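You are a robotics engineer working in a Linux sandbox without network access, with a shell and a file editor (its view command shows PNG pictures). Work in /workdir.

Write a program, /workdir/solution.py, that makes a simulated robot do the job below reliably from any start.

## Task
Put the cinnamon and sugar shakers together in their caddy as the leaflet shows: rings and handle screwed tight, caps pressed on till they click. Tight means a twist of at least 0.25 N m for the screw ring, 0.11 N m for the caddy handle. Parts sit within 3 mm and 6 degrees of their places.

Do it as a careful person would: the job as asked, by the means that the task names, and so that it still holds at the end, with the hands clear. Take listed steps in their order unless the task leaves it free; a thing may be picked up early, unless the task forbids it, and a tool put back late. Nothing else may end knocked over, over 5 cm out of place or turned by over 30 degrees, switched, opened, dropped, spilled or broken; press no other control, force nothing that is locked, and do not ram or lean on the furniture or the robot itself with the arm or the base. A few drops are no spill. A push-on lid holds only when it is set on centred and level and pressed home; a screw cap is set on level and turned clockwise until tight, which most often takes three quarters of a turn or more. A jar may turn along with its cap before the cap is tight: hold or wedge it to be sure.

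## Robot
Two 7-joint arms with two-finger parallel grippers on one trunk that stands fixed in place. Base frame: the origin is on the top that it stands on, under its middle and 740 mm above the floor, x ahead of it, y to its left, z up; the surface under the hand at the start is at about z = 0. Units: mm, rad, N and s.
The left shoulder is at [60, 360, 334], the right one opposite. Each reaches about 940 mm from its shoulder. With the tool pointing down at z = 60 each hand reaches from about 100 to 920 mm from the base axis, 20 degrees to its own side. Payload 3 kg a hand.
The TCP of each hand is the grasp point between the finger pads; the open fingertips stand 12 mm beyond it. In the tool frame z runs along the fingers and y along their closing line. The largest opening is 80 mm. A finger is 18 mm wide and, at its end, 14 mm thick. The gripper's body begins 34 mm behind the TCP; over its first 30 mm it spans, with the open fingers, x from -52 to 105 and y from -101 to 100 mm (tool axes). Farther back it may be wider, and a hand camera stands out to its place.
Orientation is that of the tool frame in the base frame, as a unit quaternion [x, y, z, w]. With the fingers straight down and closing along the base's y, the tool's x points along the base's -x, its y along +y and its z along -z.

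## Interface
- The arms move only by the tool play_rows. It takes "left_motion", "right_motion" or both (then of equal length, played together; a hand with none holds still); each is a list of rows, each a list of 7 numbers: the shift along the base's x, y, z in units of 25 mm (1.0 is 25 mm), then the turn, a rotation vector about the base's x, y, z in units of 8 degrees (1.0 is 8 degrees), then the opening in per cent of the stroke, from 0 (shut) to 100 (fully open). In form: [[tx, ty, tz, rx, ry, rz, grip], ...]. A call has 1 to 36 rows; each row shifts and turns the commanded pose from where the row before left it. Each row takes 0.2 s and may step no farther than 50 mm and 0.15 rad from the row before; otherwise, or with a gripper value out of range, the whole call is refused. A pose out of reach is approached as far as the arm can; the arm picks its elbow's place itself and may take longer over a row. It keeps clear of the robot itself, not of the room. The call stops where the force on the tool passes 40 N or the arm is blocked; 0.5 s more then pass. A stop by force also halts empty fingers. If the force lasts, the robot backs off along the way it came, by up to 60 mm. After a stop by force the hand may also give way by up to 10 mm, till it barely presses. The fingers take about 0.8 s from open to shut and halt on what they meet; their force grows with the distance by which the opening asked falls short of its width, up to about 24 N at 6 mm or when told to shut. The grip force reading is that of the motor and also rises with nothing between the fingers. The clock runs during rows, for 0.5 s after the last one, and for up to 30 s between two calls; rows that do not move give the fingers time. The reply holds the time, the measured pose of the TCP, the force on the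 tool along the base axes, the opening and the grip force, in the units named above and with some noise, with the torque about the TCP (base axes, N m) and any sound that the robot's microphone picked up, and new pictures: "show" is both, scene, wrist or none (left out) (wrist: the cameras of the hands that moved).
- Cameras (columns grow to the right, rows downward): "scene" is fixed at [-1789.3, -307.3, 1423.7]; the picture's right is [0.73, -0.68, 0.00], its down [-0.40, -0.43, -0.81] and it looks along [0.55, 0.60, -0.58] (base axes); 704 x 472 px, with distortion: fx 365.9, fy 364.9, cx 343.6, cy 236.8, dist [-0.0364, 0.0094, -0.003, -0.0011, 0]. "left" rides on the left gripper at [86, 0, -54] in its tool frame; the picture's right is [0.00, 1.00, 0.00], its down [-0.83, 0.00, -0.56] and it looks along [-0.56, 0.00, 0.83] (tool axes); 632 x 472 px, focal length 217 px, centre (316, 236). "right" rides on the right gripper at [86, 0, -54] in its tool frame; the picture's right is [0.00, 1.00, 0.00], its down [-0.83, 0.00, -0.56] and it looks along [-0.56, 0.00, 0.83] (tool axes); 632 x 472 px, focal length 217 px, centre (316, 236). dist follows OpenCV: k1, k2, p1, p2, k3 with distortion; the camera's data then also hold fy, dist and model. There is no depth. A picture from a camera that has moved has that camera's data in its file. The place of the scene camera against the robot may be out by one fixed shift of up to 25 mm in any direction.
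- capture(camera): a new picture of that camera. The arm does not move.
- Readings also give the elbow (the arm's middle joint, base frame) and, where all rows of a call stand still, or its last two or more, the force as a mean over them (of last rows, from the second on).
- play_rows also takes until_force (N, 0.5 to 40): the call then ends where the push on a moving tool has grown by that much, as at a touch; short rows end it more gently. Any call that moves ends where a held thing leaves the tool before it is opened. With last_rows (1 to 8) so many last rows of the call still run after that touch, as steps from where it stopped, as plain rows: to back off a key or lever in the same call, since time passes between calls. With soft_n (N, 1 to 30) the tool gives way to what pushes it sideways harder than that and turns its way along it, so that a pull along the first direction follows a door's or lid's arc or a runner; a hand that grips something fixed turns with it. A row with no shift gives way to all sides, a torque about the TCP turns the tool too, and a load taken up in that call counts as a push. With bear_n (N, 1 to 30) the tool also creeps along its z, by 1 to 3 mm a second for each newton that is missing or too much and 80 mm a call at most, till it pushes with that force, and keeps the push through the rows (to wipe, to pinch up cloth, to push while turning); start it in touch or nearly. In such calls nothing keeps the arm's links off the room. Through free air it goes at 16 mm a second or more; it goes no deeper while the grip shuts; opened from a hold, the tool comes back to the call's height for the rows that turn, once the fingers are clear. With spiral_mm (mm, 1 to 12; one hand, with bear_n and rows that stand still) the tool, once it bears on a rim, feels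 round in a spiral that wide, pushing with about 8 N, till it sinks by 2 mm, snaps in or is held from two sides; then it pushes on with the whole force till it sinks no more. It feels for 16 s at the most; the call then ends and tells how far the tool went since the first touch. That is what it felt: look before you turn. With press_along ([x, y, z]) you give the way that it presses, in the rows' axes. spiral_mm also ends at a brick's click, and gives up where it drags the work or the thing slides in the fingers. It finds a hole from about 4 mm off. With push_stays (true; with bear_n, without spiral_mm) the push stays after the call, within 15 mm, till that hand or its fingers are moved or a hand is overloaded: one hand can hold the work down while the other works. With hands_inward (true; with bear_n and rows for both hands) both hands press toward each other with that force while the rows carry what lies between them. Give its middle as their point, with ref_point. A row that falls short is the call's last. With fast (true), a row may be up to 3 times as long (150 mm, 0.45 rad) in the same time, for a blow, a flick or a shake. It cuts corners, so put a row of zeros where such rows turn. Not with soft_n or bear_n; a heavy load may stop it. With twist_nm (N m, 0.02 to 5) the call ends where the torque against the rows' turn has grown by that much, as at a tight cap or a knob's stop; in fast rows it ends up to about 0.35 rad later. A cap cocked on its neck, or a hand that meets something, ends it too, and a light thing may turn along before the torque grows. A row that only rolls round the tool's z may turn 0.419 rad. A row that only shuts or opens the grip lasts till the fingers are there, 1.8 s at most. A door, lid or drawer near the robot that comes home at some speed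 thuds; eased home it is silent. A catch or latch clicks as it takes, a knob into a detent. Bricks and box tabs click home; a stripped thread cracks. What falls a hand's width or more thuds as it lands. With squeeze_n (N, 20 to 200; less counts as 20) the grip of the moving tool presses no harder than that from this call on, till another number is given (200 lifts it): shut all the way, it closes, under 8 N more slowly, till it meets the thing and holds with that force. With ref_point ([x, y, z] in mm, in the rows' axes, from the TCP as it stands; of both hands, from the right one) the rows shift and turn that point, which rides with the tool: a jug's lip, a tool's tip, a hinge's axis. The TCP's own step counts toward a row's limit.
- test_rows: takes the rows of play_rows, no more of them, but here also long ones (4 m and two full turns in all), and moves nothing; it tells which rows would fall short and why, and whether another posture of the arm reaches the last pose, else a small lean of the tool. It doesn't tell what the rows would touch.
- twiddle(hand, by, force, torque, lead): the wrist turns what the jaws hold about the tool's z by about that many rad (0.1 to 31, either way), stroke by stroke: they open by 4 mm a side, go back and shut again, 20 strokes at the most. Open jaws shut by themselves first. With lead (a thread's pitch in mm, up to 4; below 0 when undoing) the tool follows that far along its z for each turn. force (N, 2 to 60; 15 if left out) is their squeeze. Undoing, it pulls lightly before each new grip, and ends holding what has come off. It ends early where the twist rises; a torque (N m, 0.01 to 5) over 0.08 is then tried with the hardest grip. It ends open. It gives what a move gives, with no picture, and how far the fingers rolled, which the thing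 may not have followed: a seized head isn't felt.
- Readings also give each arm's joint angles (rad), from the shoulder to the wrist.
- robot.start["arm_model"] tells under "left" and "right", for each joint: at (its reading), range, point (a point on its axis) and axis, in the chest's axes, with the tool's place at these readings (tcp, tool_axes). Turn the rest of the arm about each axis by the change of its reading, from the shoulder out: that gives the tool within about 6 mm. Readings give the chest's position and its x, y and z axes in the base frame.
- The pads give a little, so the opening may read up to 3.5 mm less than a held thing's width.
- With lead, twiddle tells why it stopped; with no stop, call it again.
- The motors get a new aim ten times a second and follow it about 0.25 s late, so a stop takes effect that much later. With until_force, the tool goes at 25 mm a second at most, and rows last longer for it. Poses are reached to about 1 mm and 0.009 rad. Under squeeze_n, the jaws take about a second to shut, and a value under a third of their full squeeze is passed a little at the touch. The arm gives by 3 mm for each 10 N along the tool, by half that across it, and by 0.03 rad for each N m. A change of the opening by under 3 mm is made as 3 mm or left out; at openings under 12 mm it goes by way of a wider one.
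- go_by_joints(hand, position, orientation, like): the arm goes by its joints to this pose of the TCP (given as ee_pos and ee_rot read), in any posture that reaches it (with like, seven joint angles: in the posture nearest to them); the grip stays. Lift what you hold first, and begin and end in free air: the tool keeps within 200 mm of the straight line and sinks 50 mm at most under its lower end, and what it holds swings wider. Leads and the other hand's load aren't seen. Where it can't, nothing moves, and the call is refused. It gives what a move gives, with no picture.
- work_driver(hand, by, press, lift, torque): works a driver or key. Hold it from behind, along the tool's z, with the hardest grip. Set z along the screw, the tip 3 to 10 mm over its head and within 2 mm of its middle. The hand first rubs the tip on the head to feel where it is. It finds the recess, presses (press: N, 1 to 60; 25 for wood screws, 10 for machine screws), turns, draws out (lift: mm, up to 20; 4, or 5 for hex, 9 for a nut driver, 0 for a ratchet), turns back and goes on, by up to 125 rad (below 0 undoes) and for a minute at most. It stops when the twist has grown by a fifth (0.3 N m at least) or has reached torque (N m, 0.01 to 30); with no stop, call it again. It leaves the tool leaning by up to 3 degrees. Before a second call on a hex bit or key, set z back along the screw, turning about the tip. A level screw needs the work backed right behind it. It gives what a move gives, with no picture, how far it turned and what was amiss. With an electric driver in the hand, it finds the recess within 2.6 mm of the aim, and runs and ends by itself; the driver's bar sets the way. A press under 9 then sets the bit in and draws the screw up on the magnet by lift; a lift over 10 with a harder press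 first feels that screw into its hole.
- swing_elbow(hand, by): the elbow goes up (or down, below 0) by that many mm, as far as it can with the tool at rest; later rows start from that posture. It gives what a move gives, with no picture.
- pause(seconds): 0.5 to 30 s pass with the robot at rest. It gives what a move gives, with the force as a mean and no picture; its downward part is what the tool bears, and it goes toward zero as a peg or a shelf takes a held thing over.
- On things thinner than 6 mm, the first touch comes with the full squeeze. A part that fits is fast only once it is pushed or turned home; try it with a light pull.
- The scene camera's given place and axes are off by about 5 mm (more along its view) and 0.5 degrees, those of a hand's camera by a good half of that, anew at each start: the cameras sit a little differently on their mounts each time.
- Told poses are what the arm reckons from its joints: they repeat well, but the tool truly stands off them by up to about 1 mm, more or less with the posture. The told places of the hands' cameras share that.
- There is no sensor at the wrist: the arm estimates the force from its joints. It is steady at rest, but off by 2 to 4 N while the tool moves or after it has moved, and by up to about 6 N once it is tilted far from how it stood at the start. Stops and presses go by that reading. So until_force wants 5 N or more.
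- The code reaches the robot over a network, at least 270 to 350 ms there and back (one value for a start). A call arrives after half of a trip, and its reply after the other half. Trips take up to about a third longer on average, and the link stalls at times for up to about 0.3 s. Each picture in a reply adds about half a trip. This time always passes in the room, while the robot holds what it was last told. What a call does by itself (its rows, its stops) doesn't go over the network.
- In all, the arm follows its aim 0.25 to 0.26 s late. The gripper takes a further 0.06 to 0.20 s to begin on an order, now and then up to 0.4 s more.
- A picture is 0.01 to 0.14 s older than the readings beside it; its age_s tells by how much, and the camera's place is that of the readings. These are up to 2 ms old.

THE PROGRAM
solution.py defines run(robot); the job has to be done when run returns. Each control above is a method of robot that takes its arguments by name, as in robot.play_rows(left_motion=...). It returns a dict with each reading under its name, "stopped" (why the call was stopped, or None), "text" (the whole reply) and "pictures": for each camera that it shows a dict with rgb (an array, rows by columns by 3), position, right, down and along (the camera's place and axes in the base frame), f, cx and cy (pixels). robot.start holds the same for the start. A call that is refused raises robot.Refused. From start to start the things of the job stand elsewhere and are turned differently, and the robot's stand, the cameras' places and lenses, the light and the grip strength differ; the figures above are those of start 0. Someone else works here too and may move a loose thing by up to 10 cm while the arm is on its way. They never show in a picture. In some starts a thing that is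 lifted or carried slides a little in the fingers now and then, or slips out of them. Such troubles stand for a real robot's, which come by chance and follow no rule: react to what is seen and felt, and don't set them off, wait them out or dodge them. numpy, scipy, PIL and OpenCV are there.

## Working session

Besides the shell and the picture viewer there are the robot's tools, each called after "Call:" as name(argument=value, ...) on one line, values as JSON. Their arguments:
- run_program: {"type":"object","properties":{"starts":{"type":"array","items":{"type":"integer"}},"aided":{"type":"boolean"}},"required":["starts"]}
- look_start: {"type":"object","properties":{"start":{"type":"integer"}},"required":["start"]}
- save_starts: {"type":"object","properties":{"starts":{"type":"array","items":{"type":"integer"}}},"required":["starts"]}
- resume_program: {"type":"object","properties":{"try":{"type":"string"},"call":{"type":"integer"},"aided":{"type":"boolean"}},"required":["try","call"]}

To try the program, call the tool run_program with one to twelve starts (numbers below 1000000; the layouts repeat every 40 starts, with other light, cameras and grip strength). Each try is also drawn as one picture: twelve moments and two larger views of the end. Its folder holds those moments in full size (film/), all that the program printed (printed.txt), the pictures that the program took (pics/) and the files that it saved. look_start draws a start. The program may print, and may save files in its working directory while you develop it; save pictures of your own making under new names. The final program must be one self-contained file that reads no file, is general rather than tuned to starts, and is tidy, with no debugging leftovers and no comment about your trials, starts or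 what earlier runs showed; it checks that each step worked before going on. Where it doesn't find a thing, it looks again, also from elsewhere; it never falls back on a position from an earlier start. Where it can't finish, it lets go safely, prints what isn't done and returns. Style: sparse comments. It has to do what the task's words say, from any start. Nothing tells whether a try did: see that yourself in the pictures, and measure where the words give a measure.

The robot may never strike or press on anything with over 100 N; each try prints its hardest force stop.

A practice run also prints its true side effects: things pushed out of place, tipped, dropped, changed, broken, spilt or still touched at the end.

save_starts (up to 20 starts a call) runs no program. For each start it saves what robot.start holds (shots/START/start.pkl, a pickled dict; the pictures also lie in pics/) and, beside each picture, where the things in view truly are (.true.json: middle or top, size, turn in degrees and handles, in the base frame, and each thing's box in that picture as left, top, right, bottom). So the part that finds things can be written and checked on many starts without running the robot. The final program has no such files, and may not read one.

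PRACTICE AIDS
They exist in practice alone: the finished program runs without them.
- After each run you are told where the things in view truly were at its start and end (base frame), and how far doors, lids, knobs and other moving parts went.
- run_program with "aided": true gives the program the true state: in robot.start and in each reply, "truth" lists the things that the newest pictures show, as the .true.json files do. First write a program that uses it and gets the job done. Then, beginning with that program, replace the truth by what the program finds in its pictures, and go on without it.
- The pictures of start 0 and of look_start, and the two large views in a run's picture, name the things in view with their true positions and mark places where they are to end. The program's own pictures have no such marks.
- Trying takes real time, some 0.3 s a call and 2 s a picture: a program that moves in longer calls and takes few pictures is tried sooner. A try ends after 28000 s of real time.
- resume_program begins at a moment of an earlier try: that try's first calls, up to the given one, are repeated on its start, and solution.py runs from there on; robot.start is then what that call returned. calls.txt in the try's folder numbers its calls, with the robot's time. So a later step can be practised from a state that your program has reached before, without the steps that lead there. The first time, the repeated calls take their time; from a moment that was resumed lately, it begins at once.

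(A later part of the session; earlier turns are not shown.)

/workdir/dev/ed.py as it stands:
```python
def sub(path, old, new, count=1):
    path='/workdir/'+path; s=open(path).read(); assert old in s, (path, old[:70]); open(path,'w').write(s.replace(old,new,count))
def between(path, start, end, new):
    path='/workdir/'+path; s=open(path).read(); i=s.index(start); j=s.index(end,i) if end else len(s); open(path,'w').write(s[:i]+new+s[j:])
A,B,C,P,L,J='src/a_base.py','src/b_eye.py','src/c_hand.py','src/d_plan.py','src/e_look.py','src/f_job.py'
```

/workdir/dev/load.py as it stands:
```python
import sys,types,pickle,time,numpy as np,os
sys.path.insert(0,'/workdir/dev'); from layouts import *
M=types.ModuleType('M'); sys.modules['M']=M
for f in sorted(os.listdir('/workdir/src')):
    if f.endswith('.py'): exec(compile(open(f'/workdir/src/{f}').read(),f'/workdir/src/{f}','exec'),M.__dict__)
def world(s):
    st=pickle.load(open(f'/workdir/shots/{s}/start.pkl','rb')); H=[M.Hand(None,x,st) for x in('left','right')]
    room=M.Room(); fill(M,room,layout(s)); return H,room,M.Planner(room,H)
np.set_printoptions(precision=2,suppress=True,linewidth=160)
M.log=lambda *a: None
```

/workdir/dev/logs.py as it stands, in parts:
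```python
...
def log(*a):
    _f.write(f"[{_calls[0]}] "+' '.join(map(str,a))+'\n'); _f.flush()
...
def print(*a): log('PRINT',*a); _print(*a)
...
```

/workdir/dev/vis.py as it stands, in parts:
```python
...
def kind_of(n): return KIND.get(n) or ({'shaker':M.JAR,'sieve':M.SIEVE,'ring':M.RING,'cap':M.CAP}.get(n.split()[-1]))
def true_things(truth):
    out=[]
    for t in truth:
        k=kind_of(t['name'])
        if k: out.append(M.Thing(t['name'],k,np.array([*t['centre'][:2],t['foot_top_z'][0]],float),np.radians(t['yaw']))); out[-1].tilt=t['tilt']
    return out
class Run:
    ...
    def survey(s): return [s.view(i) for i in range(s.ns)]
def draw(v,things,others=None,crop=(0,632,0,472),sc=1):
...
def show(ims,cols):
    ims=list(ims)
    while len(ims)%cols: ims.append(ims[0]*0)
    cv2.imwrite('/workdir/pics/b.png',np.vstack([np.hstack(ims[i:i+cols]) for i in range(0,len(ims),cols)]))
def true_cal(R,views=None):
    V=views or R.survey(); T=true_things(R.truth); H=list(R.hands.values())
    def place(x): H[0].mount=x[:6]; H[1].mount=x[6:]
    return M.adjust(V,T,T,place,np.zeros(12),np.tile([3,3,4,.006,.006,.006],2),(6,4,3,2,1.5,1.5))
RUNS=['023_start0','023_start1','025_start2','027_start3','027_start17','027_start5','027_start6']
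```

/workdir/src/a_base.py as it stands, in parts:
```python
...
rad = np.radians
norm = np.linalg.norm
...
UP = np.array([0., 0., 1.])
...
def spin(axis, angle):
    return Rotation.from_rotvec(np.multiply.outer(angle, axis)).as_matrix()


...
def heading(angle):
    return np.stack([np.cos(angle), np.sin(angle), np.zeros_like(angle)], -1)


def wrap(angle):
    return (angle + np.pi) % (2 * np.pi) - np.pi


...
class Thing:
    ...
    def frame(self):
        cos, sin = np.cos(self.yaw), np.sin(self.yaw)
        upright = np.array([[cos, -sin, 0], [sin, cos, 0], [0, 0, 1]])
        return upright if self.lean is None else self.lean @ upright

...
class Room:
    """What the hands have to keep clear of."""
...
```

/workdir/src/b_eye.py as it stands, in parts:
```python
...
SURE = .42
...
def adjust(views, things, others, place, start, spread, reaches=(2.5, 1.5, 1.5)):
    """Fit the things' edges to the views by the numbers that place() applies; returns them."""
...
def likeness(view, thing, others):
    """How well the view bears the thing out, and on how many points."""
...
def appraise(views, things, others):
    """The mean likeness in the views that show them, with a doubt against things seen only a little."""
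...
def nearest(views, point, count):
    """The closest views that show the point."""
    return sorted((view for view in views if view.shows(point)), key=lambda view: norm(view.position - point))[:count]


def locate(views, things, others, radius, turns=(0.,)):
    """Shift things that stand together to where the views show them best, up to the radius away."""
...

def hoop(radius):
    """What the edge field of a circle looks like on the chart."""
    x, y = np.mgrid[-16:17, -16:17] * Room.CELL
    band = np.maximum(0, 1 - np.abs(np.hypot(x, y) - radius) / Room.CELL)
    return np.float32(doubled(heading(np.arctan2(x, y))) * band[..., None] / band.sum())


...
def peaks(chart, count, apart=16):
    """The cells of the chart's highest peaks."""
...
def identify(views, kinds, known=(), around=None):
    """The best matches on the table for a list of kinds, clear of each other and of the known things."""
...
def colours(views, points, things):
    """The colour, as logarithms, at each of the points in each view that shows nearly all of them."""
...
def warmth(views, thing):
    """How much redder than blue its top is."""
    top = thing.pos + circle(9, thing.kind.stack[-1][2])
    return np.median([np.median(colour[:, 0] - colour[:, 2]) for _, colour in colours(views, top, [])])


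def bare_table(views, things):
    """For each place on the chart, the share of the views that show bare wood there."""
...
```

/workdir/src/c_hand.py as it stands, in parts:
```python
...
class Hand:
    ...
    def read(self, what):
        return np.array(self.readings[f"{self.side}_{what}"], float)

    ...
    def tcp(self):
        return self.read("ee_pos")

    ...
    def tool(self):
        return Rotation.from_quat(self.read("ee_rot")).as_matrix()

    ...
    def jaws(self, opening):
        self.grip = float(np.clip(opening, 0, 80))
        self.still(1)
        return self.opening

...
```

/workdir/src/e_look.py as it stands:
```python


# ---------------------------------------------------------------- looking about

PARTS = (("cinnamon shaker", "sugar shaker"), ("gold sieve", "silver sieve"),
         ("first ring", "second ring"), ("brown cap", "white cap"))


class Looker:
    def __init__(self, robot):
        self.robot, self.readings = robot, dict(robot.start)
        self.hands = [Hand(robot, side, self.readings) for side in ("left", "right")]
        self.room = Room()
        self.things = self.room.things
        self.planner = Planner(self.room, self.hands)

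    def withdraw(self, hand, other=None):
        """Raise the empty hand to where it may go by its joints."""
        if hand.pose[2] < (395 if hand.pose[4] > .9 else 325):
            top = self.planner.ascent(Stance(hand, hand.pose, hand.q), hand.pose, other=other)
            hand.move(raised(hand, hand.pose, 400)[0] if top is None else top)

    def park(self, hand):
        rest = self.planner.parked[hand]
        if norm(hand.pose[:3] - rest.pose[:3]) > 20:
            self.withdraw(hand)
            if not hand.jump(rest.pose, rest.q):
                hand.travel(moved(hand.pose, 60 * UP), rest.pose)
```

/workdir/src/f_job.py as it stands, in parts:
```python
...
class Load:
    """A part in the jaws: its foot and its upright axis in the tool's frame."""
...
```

View /workdir/pics/b.png

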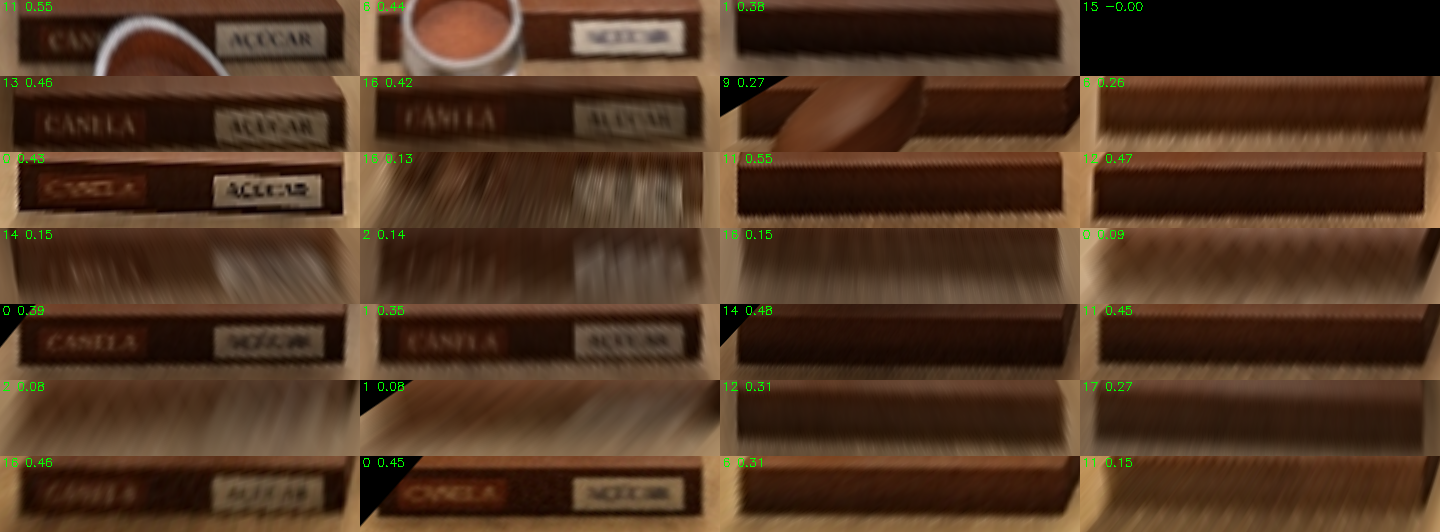

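```bash
cd /workdir/dev && cat > e14.py <<'E'
from ed import *
s=open('/workdir/'+B).read()
s+='''

def find_leaflets(bare):
    """Foot and yaw of each leaflet: a long straight border at the back with wood before it and paper behind."""
    x, y = np.mgrid[-45:46, -120:121] * Room.CELL
    yaws, charts = rad(np.arange(-20, 21)), []
    for yaw in yaws:
        depth, side = x * np.cos(yaw) + y * np.sin(yaw), np.abs(y * np.cos(yaw) - x * np.sin(yaw))
        front = np.sign(-depth) * ((np.abs(depth) < 10) & (side < 210))
        ends = np.sign(side - 210) * ((np.abs(side - 210) < 14) & (depth > 0) & (depth < 10))
        kernel = 1.6 * front / np.abs(front).sum() + .4 * ends / np.abs(ends).sum()
        charts.append(cv2.filter2D(np.float32(bare - .5), -1, np.float32(kernel), borderType=cv2.BORDER_CONSTANT))
    best = np.max(charts, 0) * (Room.CHART[..., 0] > 330)
    return [(Room.CHART[cell], yaws[np.argmax(charts, 0)[cell]]) for cell in peaks(best, 2, 400) if best[cell] > .2]


def label_side(views, caddy, things):
    """Positive if the pale sugar label lies toward the caddy's +x, negative if not, small if it is not seen."""
    evidence = 0.
    for side in (1, -1):
        strip = np.mgrid[-8:70:4, -38.5:-38, 10:18:3].reshape(3, -1).T
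        points = caddy.pos + strip * [side, side, 1] @ caddy.frame.T
        for view, colour in colours(views, points, things):
            way = view.position - points.mean(0)
            facing = -side * caddy.frame[:, 1] @ way * 300 / norm(way) ** 2
            paler = np.median(colour[strip[:, 0] > 22, 2]) - np.median(colour[strip[:, 0] < 10, 2])
            if facing > .2:
                log("label", side, round(facing, 2), round(paler, 2))
                evidence += side * facing * np.clip(4 * paler - 1, -1, 1)
    return evidence


def calibrate(views, hands, things):
    """Find how the cameras sit on their mounts, together with the places of the things."""
    def place(values):
        for hand, mount in zip(hands, values[:12].reshape(2, 6)):
            hand.mount = mount
        for thing, (x, y, yaw) in zip(things, values[12:].reshape(-1, 3)):
            thing.pos, thing.yaw = np.array([x, y, thing.pos[2]]), yaw

    start = np.r_[np.zeros(12), np.ravel([[*thing.pos[:2], thing.yaw] for thing in things])]
    spread = np.r_[np.tile([3, 3, 4, .006, .006, .006], 2), np.tile([6, 6, .06], len(things))]
    adjust(views, things, things, place, start, spread, (6, 4, 3, 2, 1.5, 1.5))
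'''
open('/workdir/'+B,'w').write(s)
E
python3 e14.py; cat > t12.py <<'E'
from vis import *
KINDS=[M.CADDY,M.HOLDER]+2*[M.JAR,M.SIEVE,M.RING,M.CAP]
for n in sys.argv[1:] or RUNS:
    R=Run(n); V=R.survey(); T=true_things(R.truth); H=list(R.hands.values()); t0=time.process_time()
    def err(F):
        o=[]
        for f in F:
            t=min((t for t in T if t.kind is f.kind),key=lambda t:M.norm(t.pos-f.pos)); o.append(M.norm((t.pos-f.pos)[:2]))
        return np.array(o).round(1)
    F=M.identify(V[:10],KINDS); print(n,'pass1',err(F),round(time.process_time()-t0,1))
    b=M.bare_table(V[:10],F)
    print('  leaf',[((f+96.5*M.heading(y))[:2].round(),round(np.degrees(y))-90) for f,y in M.find_leaflets(b)],[(t['centre'][:2],t['yaw']) for t in R.truth if t['name']=='leaflet'])
    F+=[M.Thing('',M.HANDLE,t.pos+[0,0,5]) for t in F if t.kind is M.HOLDER]
    M.calibrate(V,H,F); m=np.r_[H[0].mount,H[1].mount]; print('  cal',err(F),round(time.process_time()-t0,1))
    F=M.identify(V,KINDS); print('  pass2',err(F),round(time.process_time()-t0,1))
    c=next(t for t in F if t.kind is M.CADDY); tc=next(t for t in T if t.kind is M.CADDY)
    print('  label',round(M.label_side(V,c,F),2),np.degrees(M.wrap(c.yaw-tc.yaw)).round(1),'warm',[(min(T,key=lambda t:M.norm(t.pos-f.pos)).name[:6],round(float(M.warmth(M.nearest(V,f.pos,6),f)),2)) for f in F if f.kind in(M.JAR,M.SIEVE,M.CAP)])
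    print('  mount diff',(m-true_cal(R,V))*np.tile([1,1,1,200,200,200],2))
E
python3 t12.py
```

```text
023_start0 pass1 [2.2 3.  3.2 2.6 3.1 1.8 2.8 2.2 2.2 2.5] 6.6
  leaf [(array([578., -19.]), -94), (array([ 628., -784.]), -90)] [([574.0, -21.0], -95.0)]
  cal [0.2 0.7 1.  0.9 1.2 0.6 0.5 0.7 0.9 0.2 0.5] 11.0
  pass2 [0.5 0.7 1.1 0.5 0.2 0.8 1.1 0.4 0.2 0.8] 21.8
  label 1.75 0.3 warm [('brown ', 0.72), ('cinnam', 0.84), ('white ', 0.03), ('silver', 0.01), ('gold s', 1.02), ('sugar ', 0.04)]
  mount diff [-0.07 -0.19  0.03 -0.21  0.17  0.09 -0.53 -0.31  0.47 -0.13  0.46  0.27]
023_start1 pass1 [4.2 4.5 3.6 4.3 3.5 2.9 4.  3.5 2.5 3.7] 6.4
  leaf [(array([510.,  23.]), -86), (array([ 622., -684.]), -90)] [([510.0, 24.0], -85.0), ([623.0, -680.0], -90.0)]
  cal [1.5 1.3 1.1 1.4 1.2 0.7 0.9 0.6 1.1 1.5 1.3] 10.7
  pass2 [1.5 1.3 1.3 1.2 1.2 1.1 0.5 0.3 1.3 1.4] 21.3
  label 1.31 -0.2 warm [('gold s', 0.65), ('white ', 0.11), ('brown ', 0.86), ('cinnam', 0.99), ('silver', 0.22), ('sugar ', 0.16)]
  mount diff [-0.14  0.86  0.28 -0.04 -0.29  0.03 -0.87 -0.67  0.73 -0.33  0.23  0.38]
025_start2 pass1 [1.7 1.8 1.6 1.8 1.9 4.5 2.4 2.4 1.4 2.2] 6.3
  leaf [(array([580., -54.]), -97), (array([ 626., -592.]), -90)] [([576.0, -55.0], -97.0)]
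  cal [0.4 0.8 0.7 0.6 0.6 0.2 0.4 0.3 0.9 0.9 0.5] 10.8
  pass2 [0.6 0.3 0.5 0.6 0.9 0.4 0.5 0.3 0.9 1. ] 21.4
  label 2.71 -0.4 warm [('brown ', 0.99), ('gold s', 1.08), ('white ', 0.12), ('cinnam', 0.94), ('silver', 0.17), ('sugar ', 0.12)]
  mount diff [ 0.12 -0.22 -0.07 -0.03  0.13  0.04 -0.02  0.04 -0.11  0.02  0.12  0.06]
027_start3 pass1 [  3.  283.7   3.4   4.4   3.    3.9   2.9   3.4   2.6] 6.3
  leaf [(array([ 596., -206.]), -83), (array([754., 282.]), -90)] [([592.0, -202.0], -83.0)]
  cal [  0.6 284.3   0.7   0.7   1.    0.2   0.8   0.7   0.8] 9.9
  pass2 [0.6 0.9 0.8 0.7 0.5 0.4 0.5 1.  0.9 0.7] 20.8
  label 0.0 -179.9 warm [('gold s', 1.19), ('brown ', 0.93), ('white ', 0.07), ('silver', 0.16), ('sugar ', 0.06), ('cinnam', 0.96)]
  mount diff [-0.42  0.08 -0.7   0.03  0.36  0.09  0.1   0.08 -0.65  0.06 -0.07 -0.18]
027_start17 pass1 [2.2 3.2 2.  2.9 2.4 3.1 2.6 2.5 2.7 2. ] 6.5
  leaf [(array([532., -55.]), -93), (array([ 574., -732.]), -90)] [([529.0, -56.0], -93.0), ([573.0, -730.0], -90.0)]
  cal [1.  1.  1.  1.2 0.7 0.9 1.1 0.3 1.2 0.6 0.8] 10.8
  pass2 [0.9 1.1 0.1 0.7 1.1 0.6 2.  1.  0.9 1. ] 21.6
  label 2.68 0.3 warm [('gold s', 1.06), ('white ', 0.09), ('cinnam', 0.97), ('brown ', 1.12), ('silver', 0.11), ('sugar ', 0.11)]
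  mount diff [ 0.02 -1.17 -0.16 -0.31  0.22  0.02  0.02  0.26  0.23  0.38  0.23  0.14]
027_start5 pass1 [3.6 3.7 4.3 4.3 1.8 3.4 2.9 3.3 4.7 3.1] 6.4
  leaf [(array([584.,  31.]), -92), (array([ 626., -780.]), -90)] [([581.0, 30.0], -92.0)]
  cal [0.8 1.1 1.1 1.  0.3 0.7 0.7 0.3 1.  0.4 0.1] 10.9
  pass2 [1.1 0.2 0.2 0.7 1.  0.2 0.6 0.8 0.9 0.8] 21.6
  label -0.75 -179.6 warm [('brown ', 0.92), ('white ', 0.08), ('sugar ', 0.09), ('silver', 0.07), ('gold s', 0.88), ('cinnam', 0.96)]
  mount diff [-0.02 -0.33 -0.02 -0.35  0.06 -0.15 -0.71 -0.71  0.52 -0.6   0.5   0.12]
027_start6 pass1 [1.5 3.4 0.8 1.6 4.2 3.3 3.7 1.5 1.7 3.1] 6.4
  leaf [(array([598., -51.]), -92), (array([ 626., -784.]), -90)] [([598.0, -55.0], -92.0)]
  cal [0.2 0.8 0.7 0.3 0.8 0.3 0.2 0.1 0.8 0.7 0.6] 10.7
  pass2 [0.9 0.3 0.9 0.9 0.7 0.3 0.4 1.  0.4 0.2] 21.5
  label 2.18 0.1 warm [('gold s', 1.39), ('white ', 0.03), ('brown ', 1.06), ('silver', 0.17), ('cinnam', 1.12), ('sugar ', 0.13)]
  mount diff [ 0.07  0.09  0.21  0.05 -0.14  0.09  0.33  0.17  0.29  0.14 -0.11 -0.09]
```

```bash
cd /workdir/dev && cat > t13.py <<'E'
from vis import *
rng=np.random.default_rng(0)
for n in sys.argv[1:]:
    R=Run(n); V=R.survey(); true_cal(R,V); print(n)
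    for i in range(R.ns,len(R.P)):
        p=R.P[i]
        if not p['name'].startswith('spot'): continue
        v=R.view(i); T=true_things(p['truth']); nm=p['name'][5:]
        b=p['things'][nm][0]; k=kind_of({'caddy':'shaker caddy','handle':'caddy handle'}.get(nm,nm))
        c=[t for t in T if t.kind is k]
        if not c: print(i,nm,'not in view'); continue
        t=min(c,key=lambda t:M.norm(t.pos-b)); true=t.pos.copy(); t.pos=true+[*rng.uniform(-5,5,2),0]
        M.locate([v],[t],T,9,M.rad(np.arange(-6,7,3)) if k is M.CADDY else (0.,))
        s=M.likeness(v,t,T); e=t.pos-true; t.pos=true
        oth=[(o.name[:4],round(float(l[0]),2),l[1]) for o in T if o is not t for l in [M.likeness(v,o,T)] if l[1]>30 and l[0]<.35]
        print(f'{i} {nm[:9]:9s} z{true[2]:.0f} tilt{np.degrees(np.arccos(-v.tool[2,2])):.0f} {s[0]:.2f} {s[1]}',e[:2].round(1),*oth)
E
python3 t13.py 027_start3 025_start2 027_start6 | cut -c1-120
```

```text
027_start3
18 caddy     z0 tilt0 0.67 216 [-0.6  0.6]
20 caddy     z0 tilt0 0.72 216 [-0.8 -0.1]
21 cinnamon  z0 tilt30 0.92 96 [-0.1  0.6]
23 cinnamon  z8 tilt30 0.94 96 [ 0.2 -0.3]
24 sugar sha z0 tilt0 0.75 156 [0.3 0.4]
25 sugar sha z0 tilt0 0.77 157 [-0.   0.1]
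26 sugar sha z0 tilt0 0.72 156 [-0.2 -0.4] ('gold', 0.34, 31)
28 sugar sha z8 tilt0 0.75 126 [-0.1 -0.1]
29 gold siev z0 tilt0 0.76 160 [-0.4 -0.2] ('cadd', 0.02, 39)
31 gold siev z84 tilt0 0.75 160 [ 0.3 -0.3]
32 silver si z0 tilt0 0.71 160 [0.3 0.3]
34 silver si z84 tilt0 0.69 160 [0.3 0.7]
35 first rin z0 tilt0 0.76 122 [-0.  -0.2] ('brow', 0.35, 38)
37 first rin z83 tilt0 0.69 101 [ 0.2 -0.4]
38 first rin z83 tilt0 0.71 100 [-0.5 -0.2]
39 first rin z79 tilt0 0.67 92 [0.2 0.4]
40 second ri z0 tilt0 0.71 122 [0.1 0.1]
42 second ri z83 tilt1 0.79 101 [ 0.5 -0.1]
43 second ri z83 tilt0 0.70 100 [ 0.2 -0.1]
44 second ri z79 tilt0 0.60 92 [1.  0.2]
45 brown cap z0 tilt0 0.84 76 [-0.   0.1]
47 brown cap z96 tilt0 0.77 76 [ 0.4 -0. ]
48 brown cap z96 tilt0 0.77 76 [0.1 0.3]
49 brown cap z95 tilt0 0.75 76 [-0.8 -0.1]
50 white cap z0 tilt45 0.89 61 [ 0.2 -1. ]
52 white cap z96 tilt45 0.69 60 [1.1 0.6]
53 white cap z96 tilt0 0.69 77 [0.4 0.8]
54 white cap z95 tilt0 0.68 77 [-0.6  0.7]
55 handle    z5 tilt0 0.66 96 [-0.2  0.4]
57 handle    z30 tilt0 0.63 108 [-0.3 -0.5]
58 handle    z30 tilt0 0.65 100 [-0.1  0.1]
59 handle    z26 tilt0 0.69 99 [-0.2 -0.2]
025_start2
18 cinnamon  z0 tilt0 0.67 156 [-0.3 -0.1]
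20 cinnamon  z8 tilt0 0.76 126 [-0.7 -0.1]
21 sugar sha z0 tilt0 0.73 156 [-0.9 -0.2]
23 sugar sha z0 tilt0 0.65 156 [-0.4 -0.2]
24 sugar sha z0 tilt0 0.64 156 [-0.5 -0.1]
25 sugar sha z0 tilt0 0.72 156 [ 0.  -0.5]
27 sugar sha z8 tilt0 0.82 126 [ 0.1 -0.1]
28 gold siev z0 tilt0 0.72 160 [-0.4 -0. ]
30 gold siev z84 tilt0 0.70 160 [-0.6  0.1]
31 silver si z0 tilt0 0.73 160 [-0.  0.]
33 silver si z84 tilt0 0.75 160 [-0.6 -0.4]
34 first rin z0 tilt0 0.81 122 [0.2 0.3]
36 first rin z83 tilt0 0.73 101 [0.5 0.6]
37 first rin z83 tilt0 0.77 101 [-0.3  0.2]
38 first rin z82 tilt0 0.73 101 [0. 1.]
39 second ri z0 tilt0 0.81 122 [-0.1  0.5]
41 second ri z83 tilt0 0.77 102 [-0.7  0.8]
42 second ri z83 tilt0 0.75 101 [-0.8  0.7]
43 second ri z79 tilt0 0.70 95 [0.4 0.1]
44 brown cap z0 tilt0 0.86 77 [-0.2  0.1]
46 brown cap z96 tilt0 0.76 77 [-0.3 -0.3]
47 brown cap z96 tilt0 0.75 77 [-0.7 -0.6]
48 white cap z0 tilt0 0.83 77 [-0.5 -0.4]
49 white cap z0 tilt0 0.78 77 [-0.2 -0.6]
50 white cap z0 tilt0 0.85 77 [-0.5 -0.8]
51 white cap z0 tilt0 0.82 76 [-0.2 -0.6]
52 white cap z0 tilt0 0.85 77 [-0.6 -1. ]
53 white cap z0 tilt0 0.81 77 [-0.7 -0.2]
54 white cap z0 tilt0 0.73 77 [-0.5  0.3]
56 white cap z96 tilt0 0.78 77 [-0.1  0.2]
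57 white cap z96 tilt0 0.68 77 [-0.  -0.6]
027_start6
18 caddy     z0 tilt0 0.64 216 [-0.7 -0.5]
21 caddy     z0 tilt0 0.71 216 [-0.6 -0.8]
22 cinnamon  z0 tilt0 0.65 156 [-0.5  0. ]
24 cinnamon  z8 tilt0 0.76 126 [-0.3  0.4]
25 sugar sha z0 tilt0 0.65 156 [0.2 0.4]
27 sugar sha z8 tilt0 0.65 126 [ 0.8 -0.3]
28 gold siev z0 tilt0 0.72 159 [0.3 0.4]
30 gold siev z84 tilt0 0.75 160 [ 0.3 -0.3]
31 silver si z0 tilt0 0.65 160 [-0.7  0. ]
33 silver si z84 tilt0 0.72 159 [ 0.  -0.3]
34 brown cap z0 tilt0 0.73 76 [0.4 0.2]
36 brown cap z0 tilt0 0.75 76 [0.  0.2]
37 first rin z0 tilt0 0.77 102 [-0.2 -1.7]
```

```bash
cd /workdir/dev && cat > e15.py <<'E'
from ed import *
sub(B,'''def hoop(''','''def pinpoint(view, things, others, radius=9.):
    """Put things that stand together where the view shows them; False if it does not show them near there."""
    before = [(thing.pos, thing.yaw) for thing in things]
    locate([view], things, others, radius, rad(np.arange(-21, 22, 3)) if things[0].kind.block else (0.,))
    score = appraise([view], things, others)
    log("pinpoint", things[0].name, round(score, 2), things[0].pos - before[0][0])
    if score < SURE:
        for thing, (pos, yaw) in zip(things, before):
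            thing.pos, thing.yaw = pos, yaw
    return score >= SURE


def measure_load(view, hand):
    """Correct where the part sits in the jaws, and how it leans, by the view."""
    load, part = hand.load, hand.load.part
    foot, axis = load.foot, load.axis

    def place(values):
        turn = spin((0., 1., 0.), values[2])
        load.foot, load.axis = turn @ foot + values[0] * np.cross((0, 1, 0), axis) + values[1] * axis, turn @ axis
        part.pos = hand.tcp + hand.tool @ load.foot
        part.lean = Rotation.from_rotvec(np.cross(UP, hand.tool @ load.axis)).as_matrix()

    def score(values):
        place(values)
        return likeness(view, part, [])[0] - .01 * norm(values[:2]) - .4 * abs(values[2])

    trials = np.mgrid[-3:3.1:1.5, -8:2.1:1., -.18:.19:.06].reshape(3, -1).T
    values = adjust([view], [part], [], place, max(trials, key=score), np.array([1., 1., .02]))
    seen = likeness(view, part, [])[0]
    log("load", part.name, round(seen, 2), values)
    if seen < SURE:
        place(np.zeros(3))
    return seen >= SURE


def hoop(''')
sub(B,"best = np.max(charts, 0) * (Room.CHART[..., 0] > 330)","best = np.max(charts, 0) * (np.abs(Room.CHART[..., 0] - 470) < 140)")
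E
python3 e15.py; cat > t14.py <<'E'
from vis import *
rng=np.random.default_rng(0); ims=[]
for n in sys.argv[1:]:
    R=Run(n); V=R.survey(); true_cal(R,V); print(n)
    for i in range(R.ns,len(R.P)):
        p=R.P[i]
        if not p['name'].startswith('inspect') or 'caddy' in p['name']: continue
        v=R.view(i); T=true_things(p['truth']); nm,foot,axis=p['load']; h=v.hand
        k=kind_of({'caddy':'shaker caddy','handle':'caddy handle'}.get(nm,nm))
        t=min([t for t in T if t.kind is k],key=lambda t:M.norm(t.pos-h.tcp-h.tool@foot)); true=t.pos.copy()
        h.load=M.Load(t,foot+[rng.uniform(-1,1),0,0],axis); t0=time.process_time()
        ok=M.measure_load(v,h); d=(t.pos-true); f=h.tool[:,1]; g=np.cross(f,M.UP)
        s=M.likeness(v,t,[])
        und=[o for o in T if o is not t and M.norm((o.pos-(h.tcp+h.tool[:,2]*(h.tcp[2]-60)/-h.tool[2,2]))[:2])<50]
        us=[]
        for o in und:
            tp=o.pos.copy(); o.pos=tp+[*rng.uniform(-3,3,2),0]; M.pinpoint(v,[o],T); l=M.likeness(v,o,T); us.append(f'{o.name[:4]} {l[0]:.2f}/{l[1]} {(o.pos-tp)[:2].round(1)}'); o.pos=tp
        print(f'{i} {nm[:6]:6s} t{np.degrees(np.arccos(-v.tool[2,2])):.0f} {s[0]:.2f}/{s[1]}',np.array([d@g,d@f,d[2]]).round(1),f'lean{np.degrees(np.arccos(min(1,t.frame[2,2]))):.1f}/{t.tilt}',*us)
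        ims.append(draw(v,[t]+und,T,(166,466,150,430),1))
show(ims[:24],6)
E
python3 t14.py 027_start3 025_start2 027_start6 | cut -c1-170
```

```text
027_start3
22 cinnam t30 0.60/83 [ 0.7  0.4 -0.5] lean0.3/1 shak 0.78/208 [ 0.2 -0.1]
27 sugar  t0 0.58/82 [ 1.1 -0.3  0.5] lean0.2/0 shak 0.85/123 [0.1 1.4]
30 gold s t0 0.63/83 [ 0.3 -0.1 -0.2] lean0.6/1 shak 0.75/143 [-1.2  0.5] cinn 0.84/126 [0.  0.5]
33 silver t0 0.60/80 [0.9 0.4 0.2] lean0.3/0 shak 0.64/130 [-1.  -0.6] suga 0.74/126 [-0.2  0. ]
36 first  t0 0.69/81 [ 0.9 -0.2  0.2] lean0.5/0 shak 0.77/115 [-0.5 -1.2] cinn 0.70/54 [-0.3  0.2] gold 0.66/156 [ 0.1 -0.3]
41 second t0 0.67/68 [-0.3 -0.  -0. ] lean0.1/0 shak 0.84/93 [0.3 1.5] suga 0.76/53 [0.7 1. ] silv 0.66/140 [-0.1 -0. ]
46 brown  t0 0.71/47 [-0.2  0.4 -0.1] lean3.5/0 shak 0.73/129 [1.1 0.3] cinn 0.84/16 [-0.4  1.4] gold 0.72/102 [-0.   0.4] scre 0.70/100 [-0.1  1.1]
51 white  t45 0.80/40 [ 0.1  0.  -0.2] lean0.2/0
56 handle t0 0.67/83 [17.  -0.3  0.3] lean6.8/0 shak 0.72/129 [ 1.  -0.2] cinn 0.39/17 [-1.  -0.7] gold 0.00/0 [ 2.3 -1.6] suga 0.70/39 [-5.3 -0. ] silv 0.00/0 [2.  1.7] 
025_start2
19 cinnam t0 0.63/72 [ 2.3 -0.5 -0.4] lean3.3/0 shak 0.77/196 [-0.5  0.1]
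22 sugar  t0 0.68/74 [ 1.2 -0.4  0. ] lean0.1/0
26 sugar  t0 0.55/75 [ 2.9  0.4 -0.5] lean3.8/0 shak 0.70/147 [-1.2 -0.1]
29 gold s t0 0.76/79 [-0.1  0.4 -0.7] lean0.1/0 shak 0.80/148 [ 1.  -0.1] cinn 0.87/126 [-0.  -0.1]
32 silver t0 0.70/78 [-0.8 -0.3  0.4] lean0.3/0 shak 0.72/129 [-0.2  0.1] suga 0.71/126 [0. 0.]
35 first  t0 0.73/82 [-0.5  0.   1. ] lean0.7/0 shak 0.80/102 [0.1 2. ] cinn 0.70/43 [-0.7  2.7] gold 0.73/162 [-0.4  0.7]
40 second t0 0.70/75 [ 0.9 -0.1  0. ] lean0.1/0 shak 0.69/127 [-1.6  1.8] suga 0.64/76 [2.6 5.8] silv 0.68/162 [-0.8  0.3]
45 brown  t0 0.67/45 [-0.7  0.6  0.1] lean3.6/0 shak 0.77/140 [0.4 0.7] cinn 0.77/27 [-3.4  1.2] gold 0.64/100 [-0.8  0. ] scre 0.77/102 [-0.4  0.6]
55 white  t0 0.60/49 [ 3.3 -0.2 -2.1] lean3.1/0 shak 0.69/139 [-0.3  0.2] suga 0.92/15 [0.3 0.9] silv 0.69/102 [-1.   0.3] scre 0.82/100 [-0.4  0.3]
027_start6
23 cinnam t0 0.78/71 [0.4 0.1 0.8] lean0.5/1 shak 0.73/188 [-0.2 -1. ]
26 sugar  t0 0.62/80 [0.9 0.3 0.1] lean0.3/0 shak 0.70/153 [-0.2 -1.1]
29 gold s t0 0.69/82 [-0.2 -0.1 -0.2] lean0.7/0 shak 0.84/127 [-0.5  0.3] cinn 0.79/126 [ 0.4 -0.3]
32 silver t0 0.63/79 [-0.3 -0.3 -0.1] lean0.1/0 shak 0.75/141 [0.1 0.4] suga 0.75/126 [ 0.1 -0.6]
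35 brown  t0 0.76/49 [ 3.9  0.3 -2.9] lean3.5/0
```

View /workdir/pics/b.png

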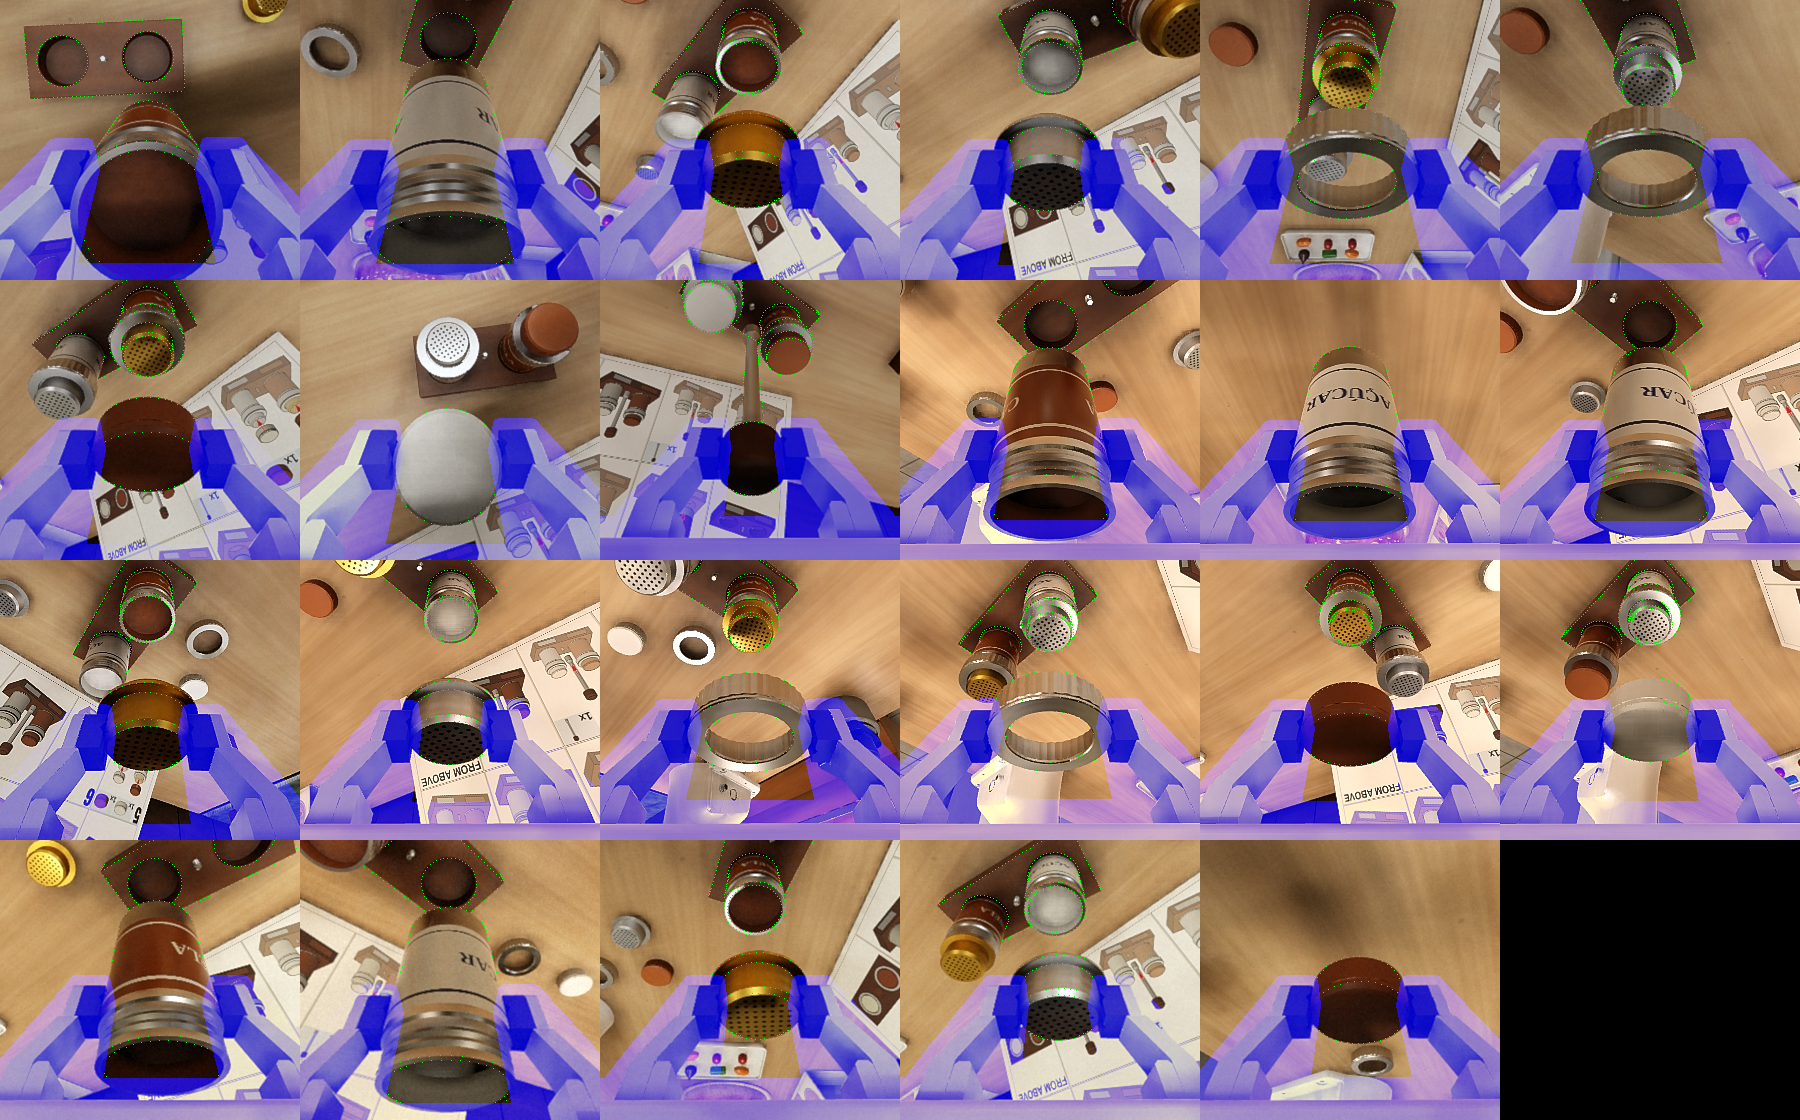

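```bash
cd /workdir/dev && grep -h "SLID" ../runs/02*/log.txt | cut -c1-100 | sort -u | head; cat > t15.py <<'E'
from vis import *
ims=[]
for n,idx in(('027_start3',(46,56,27,30)),('025_start2',(55,26,19,35))):
    R=Run(n); V=R.survey(); true_cal(R,V)
    for i in idx:
        p=R.P[i]; v=R.view(i); T=true_things(p['truth']); nm,foot,axis=p['load']; h=v.hand
        k=kind_of({'caddy':'shaker caddy','handle':'caddy handle'}.get(nm,nm))
        t=min([t for t in T if t.kind is k],key=lambda t:M.norm(t.pos-h.tcp-h.tool@foot)); t.pos=h.tcp+h.tool@foot
        print(i,nm,M.likeness(v,t,[]))
        ims.append(draw(v,[t],T,(236,396,180,420),2.8))
show(ims,4)
E
python3 t15.py
```

```text
[412] inspect white cap slide [0.  0.  2.1] tilt 0 SLID
[76] inspect caddy slide [-1.   0.   6.4] tilt 0 SLID
46 brown cap (np.float64(0.36441385360623557), 46)
56 handle (np.float64(0.32873814493097536), 84)
27 sugar shaker (np.float64(0.4109806397186605), 85)
30 gold sieve (np.float64(0.5349785672720557), 79)
55 white cap (np.float64(0.21410946563391436), 45)
26 sugar shaker (np.float64(0.5340575202442531), 74)
19 cinnamon shaker (np.float64(0.3931928629724582), 73)
35 first ring (np.float64(0.5654319536847928), 50)
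```

View /workdir/pics/b.png

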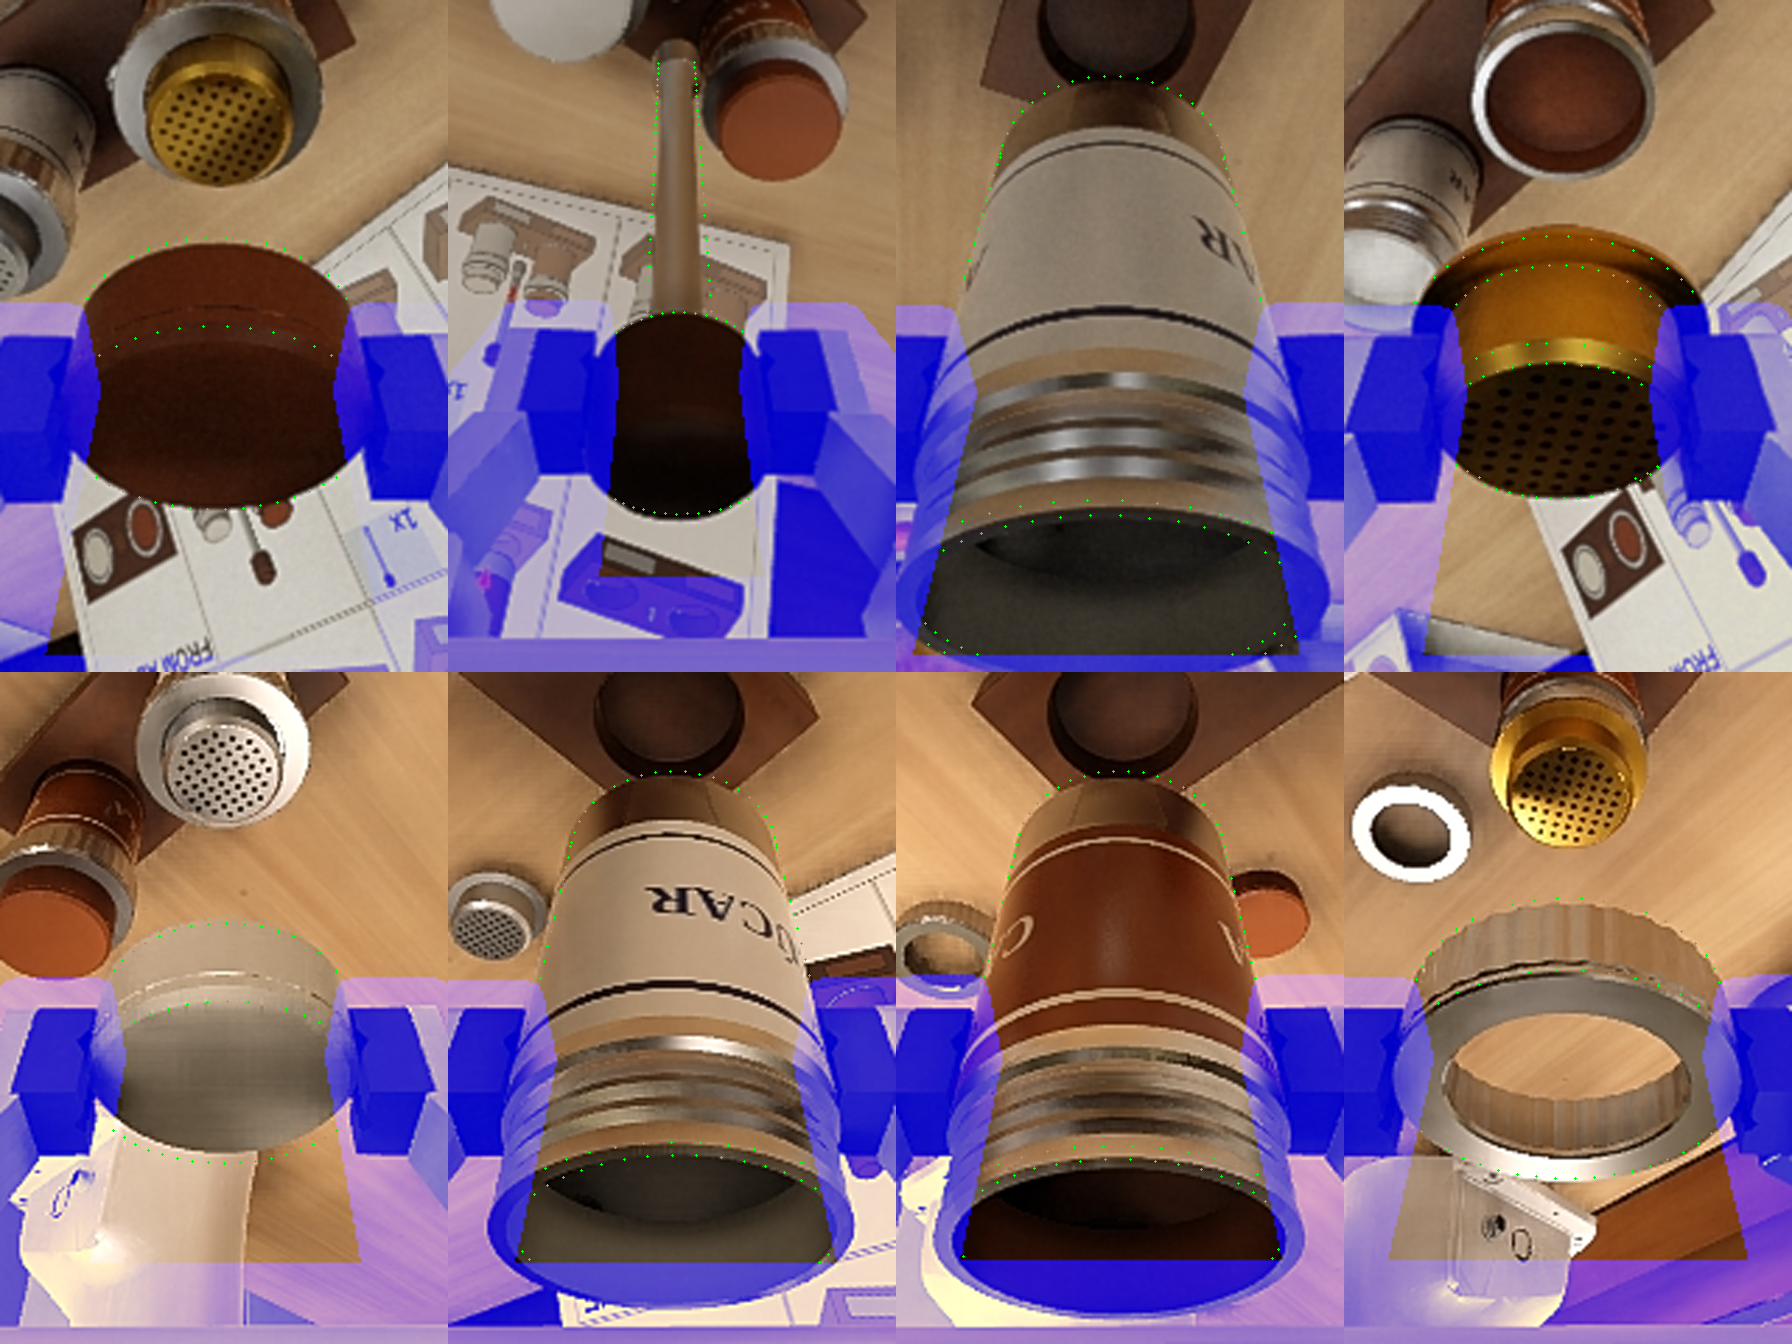

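```bash
cd /workdir/dev && cat > e16.py <<'E'
from ed import *
between(B,'def measure_load(','def hoop(','''def measure_load(view, hand):
    """Correct by the view how far the part has slid in the jaws."""
    load, part = hand.load, hand.load.part
    foot = load.foot

    def place(values):
        load.foot = foot + values[0] * np.cross((0, 1, 0), load.axis) + values[1] * load.axis
        part.pos = hand.tcp + hand.tool @ load.foot

    def score(values):
        place(values)
        return likeness(view, part, [])[0] - .08 * abs(values[0]) - .02 * abs(values[1])

    trials = np.mgrid[-1:1.1:.5, -9:1.1:.5].reshape(2, -1).T
    values = adjust([view], [part], [], place, max(trials, key=score), np.array([.3, .5]))
    log("load", part.name, round(likeness(view, part, [])[0], 2), values)
    if likeness(view, part, [])[0] < SURE:
        place(np.zeros(2))


''')
E
python3 e16.py; sed -i 's/h.load=M.Load(t,foot+\[rng.uniform(-1,1),0,0\],axis)/h.load=M.Load(t,foot+[rng.uniform(-.7,.7),0,0]+axis*rng.choice([0,3,5]),axis)/' t14.py; python3 t14.py 027_start3 025_start2 027_start6 025_start3| cut -c1-48 | paste - - -
```

```text
027_start3	22 cinnam t30 0.55/74 [-0.5  0.4  2.6] lean0.0/1	27 sugar  t0 0.52/82 [ 0.5 -0.3  0.7] lean0.0/0 
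30 gold s t0 0.59/82 [ 0.3 -0.1 -0.2] lean0.0/1 	33 silver t0 0.59/80 [0.6 0.4 0.3] lean0.0/0 sha	36 first  t0 0.66/50 [ 0.4 -0.2  0.3] lean0.0/0 
41 second t0 0.62/50 [-0.4 -0.  -0. ] lean0.0/0 	46 brown  t0 0.08/43 [-0.6  0.4  4.8] lean0.0/0 	51 white  t45 0.81/40 [0.  0.  0.1] lean0.0/0
56 handle t0 0.35/84 [-0.5 -0.3  0.6] lean0.0/0 	025_start2	19 cinnam t0 0.66/70 [-0.3 -0.5  1.4] lean0.0/0 
22 sugar  t0 0.68/73 [ 0.1 -0.4  0.6] lean0.0/0	26 sugar  t0 0.57/74 [ 1.7  0.4 -0.1] lean0.0/0 	29 gold s t0 0.77/78 [-0.3  0.4 -0.6] lean0.0/0 
32 silver t0 0.70/80 [-0.6 -0.3  0.2] lean0.0/0 	35 first  t0 0.61/49 [-0.9  0.   0.8] lean0.0/0 	40 second t0 0.62/47 [-0.  -0.1  0.5] lean0.0/0 
45 brown  t0 0.50/47 [-1.   0.6 -0.3] lean0.0/0 	55 white  t0 0.50/49 [ 1.2 -0.2 -0.4] lean0.0/0 	027_start6
23 cinnam t0 0.78/68 [0.2 0.1 1.5] lean0.0/1 sha	26 sugar  t0 0.61/81 [0.1 0.3 0.3] lean0.0/0 sha	29 gold s t0 0.69/82 [-0.4 -0.1 -0.1] lean0.0/0 
32 silver t0 0.65/80 [-0.1 -0.3 -0.2] lean0.0/0 	35 brown  t0 0.69/47 [ 0.7  0.3 -0.6] lean0.0/0	025_start3
```

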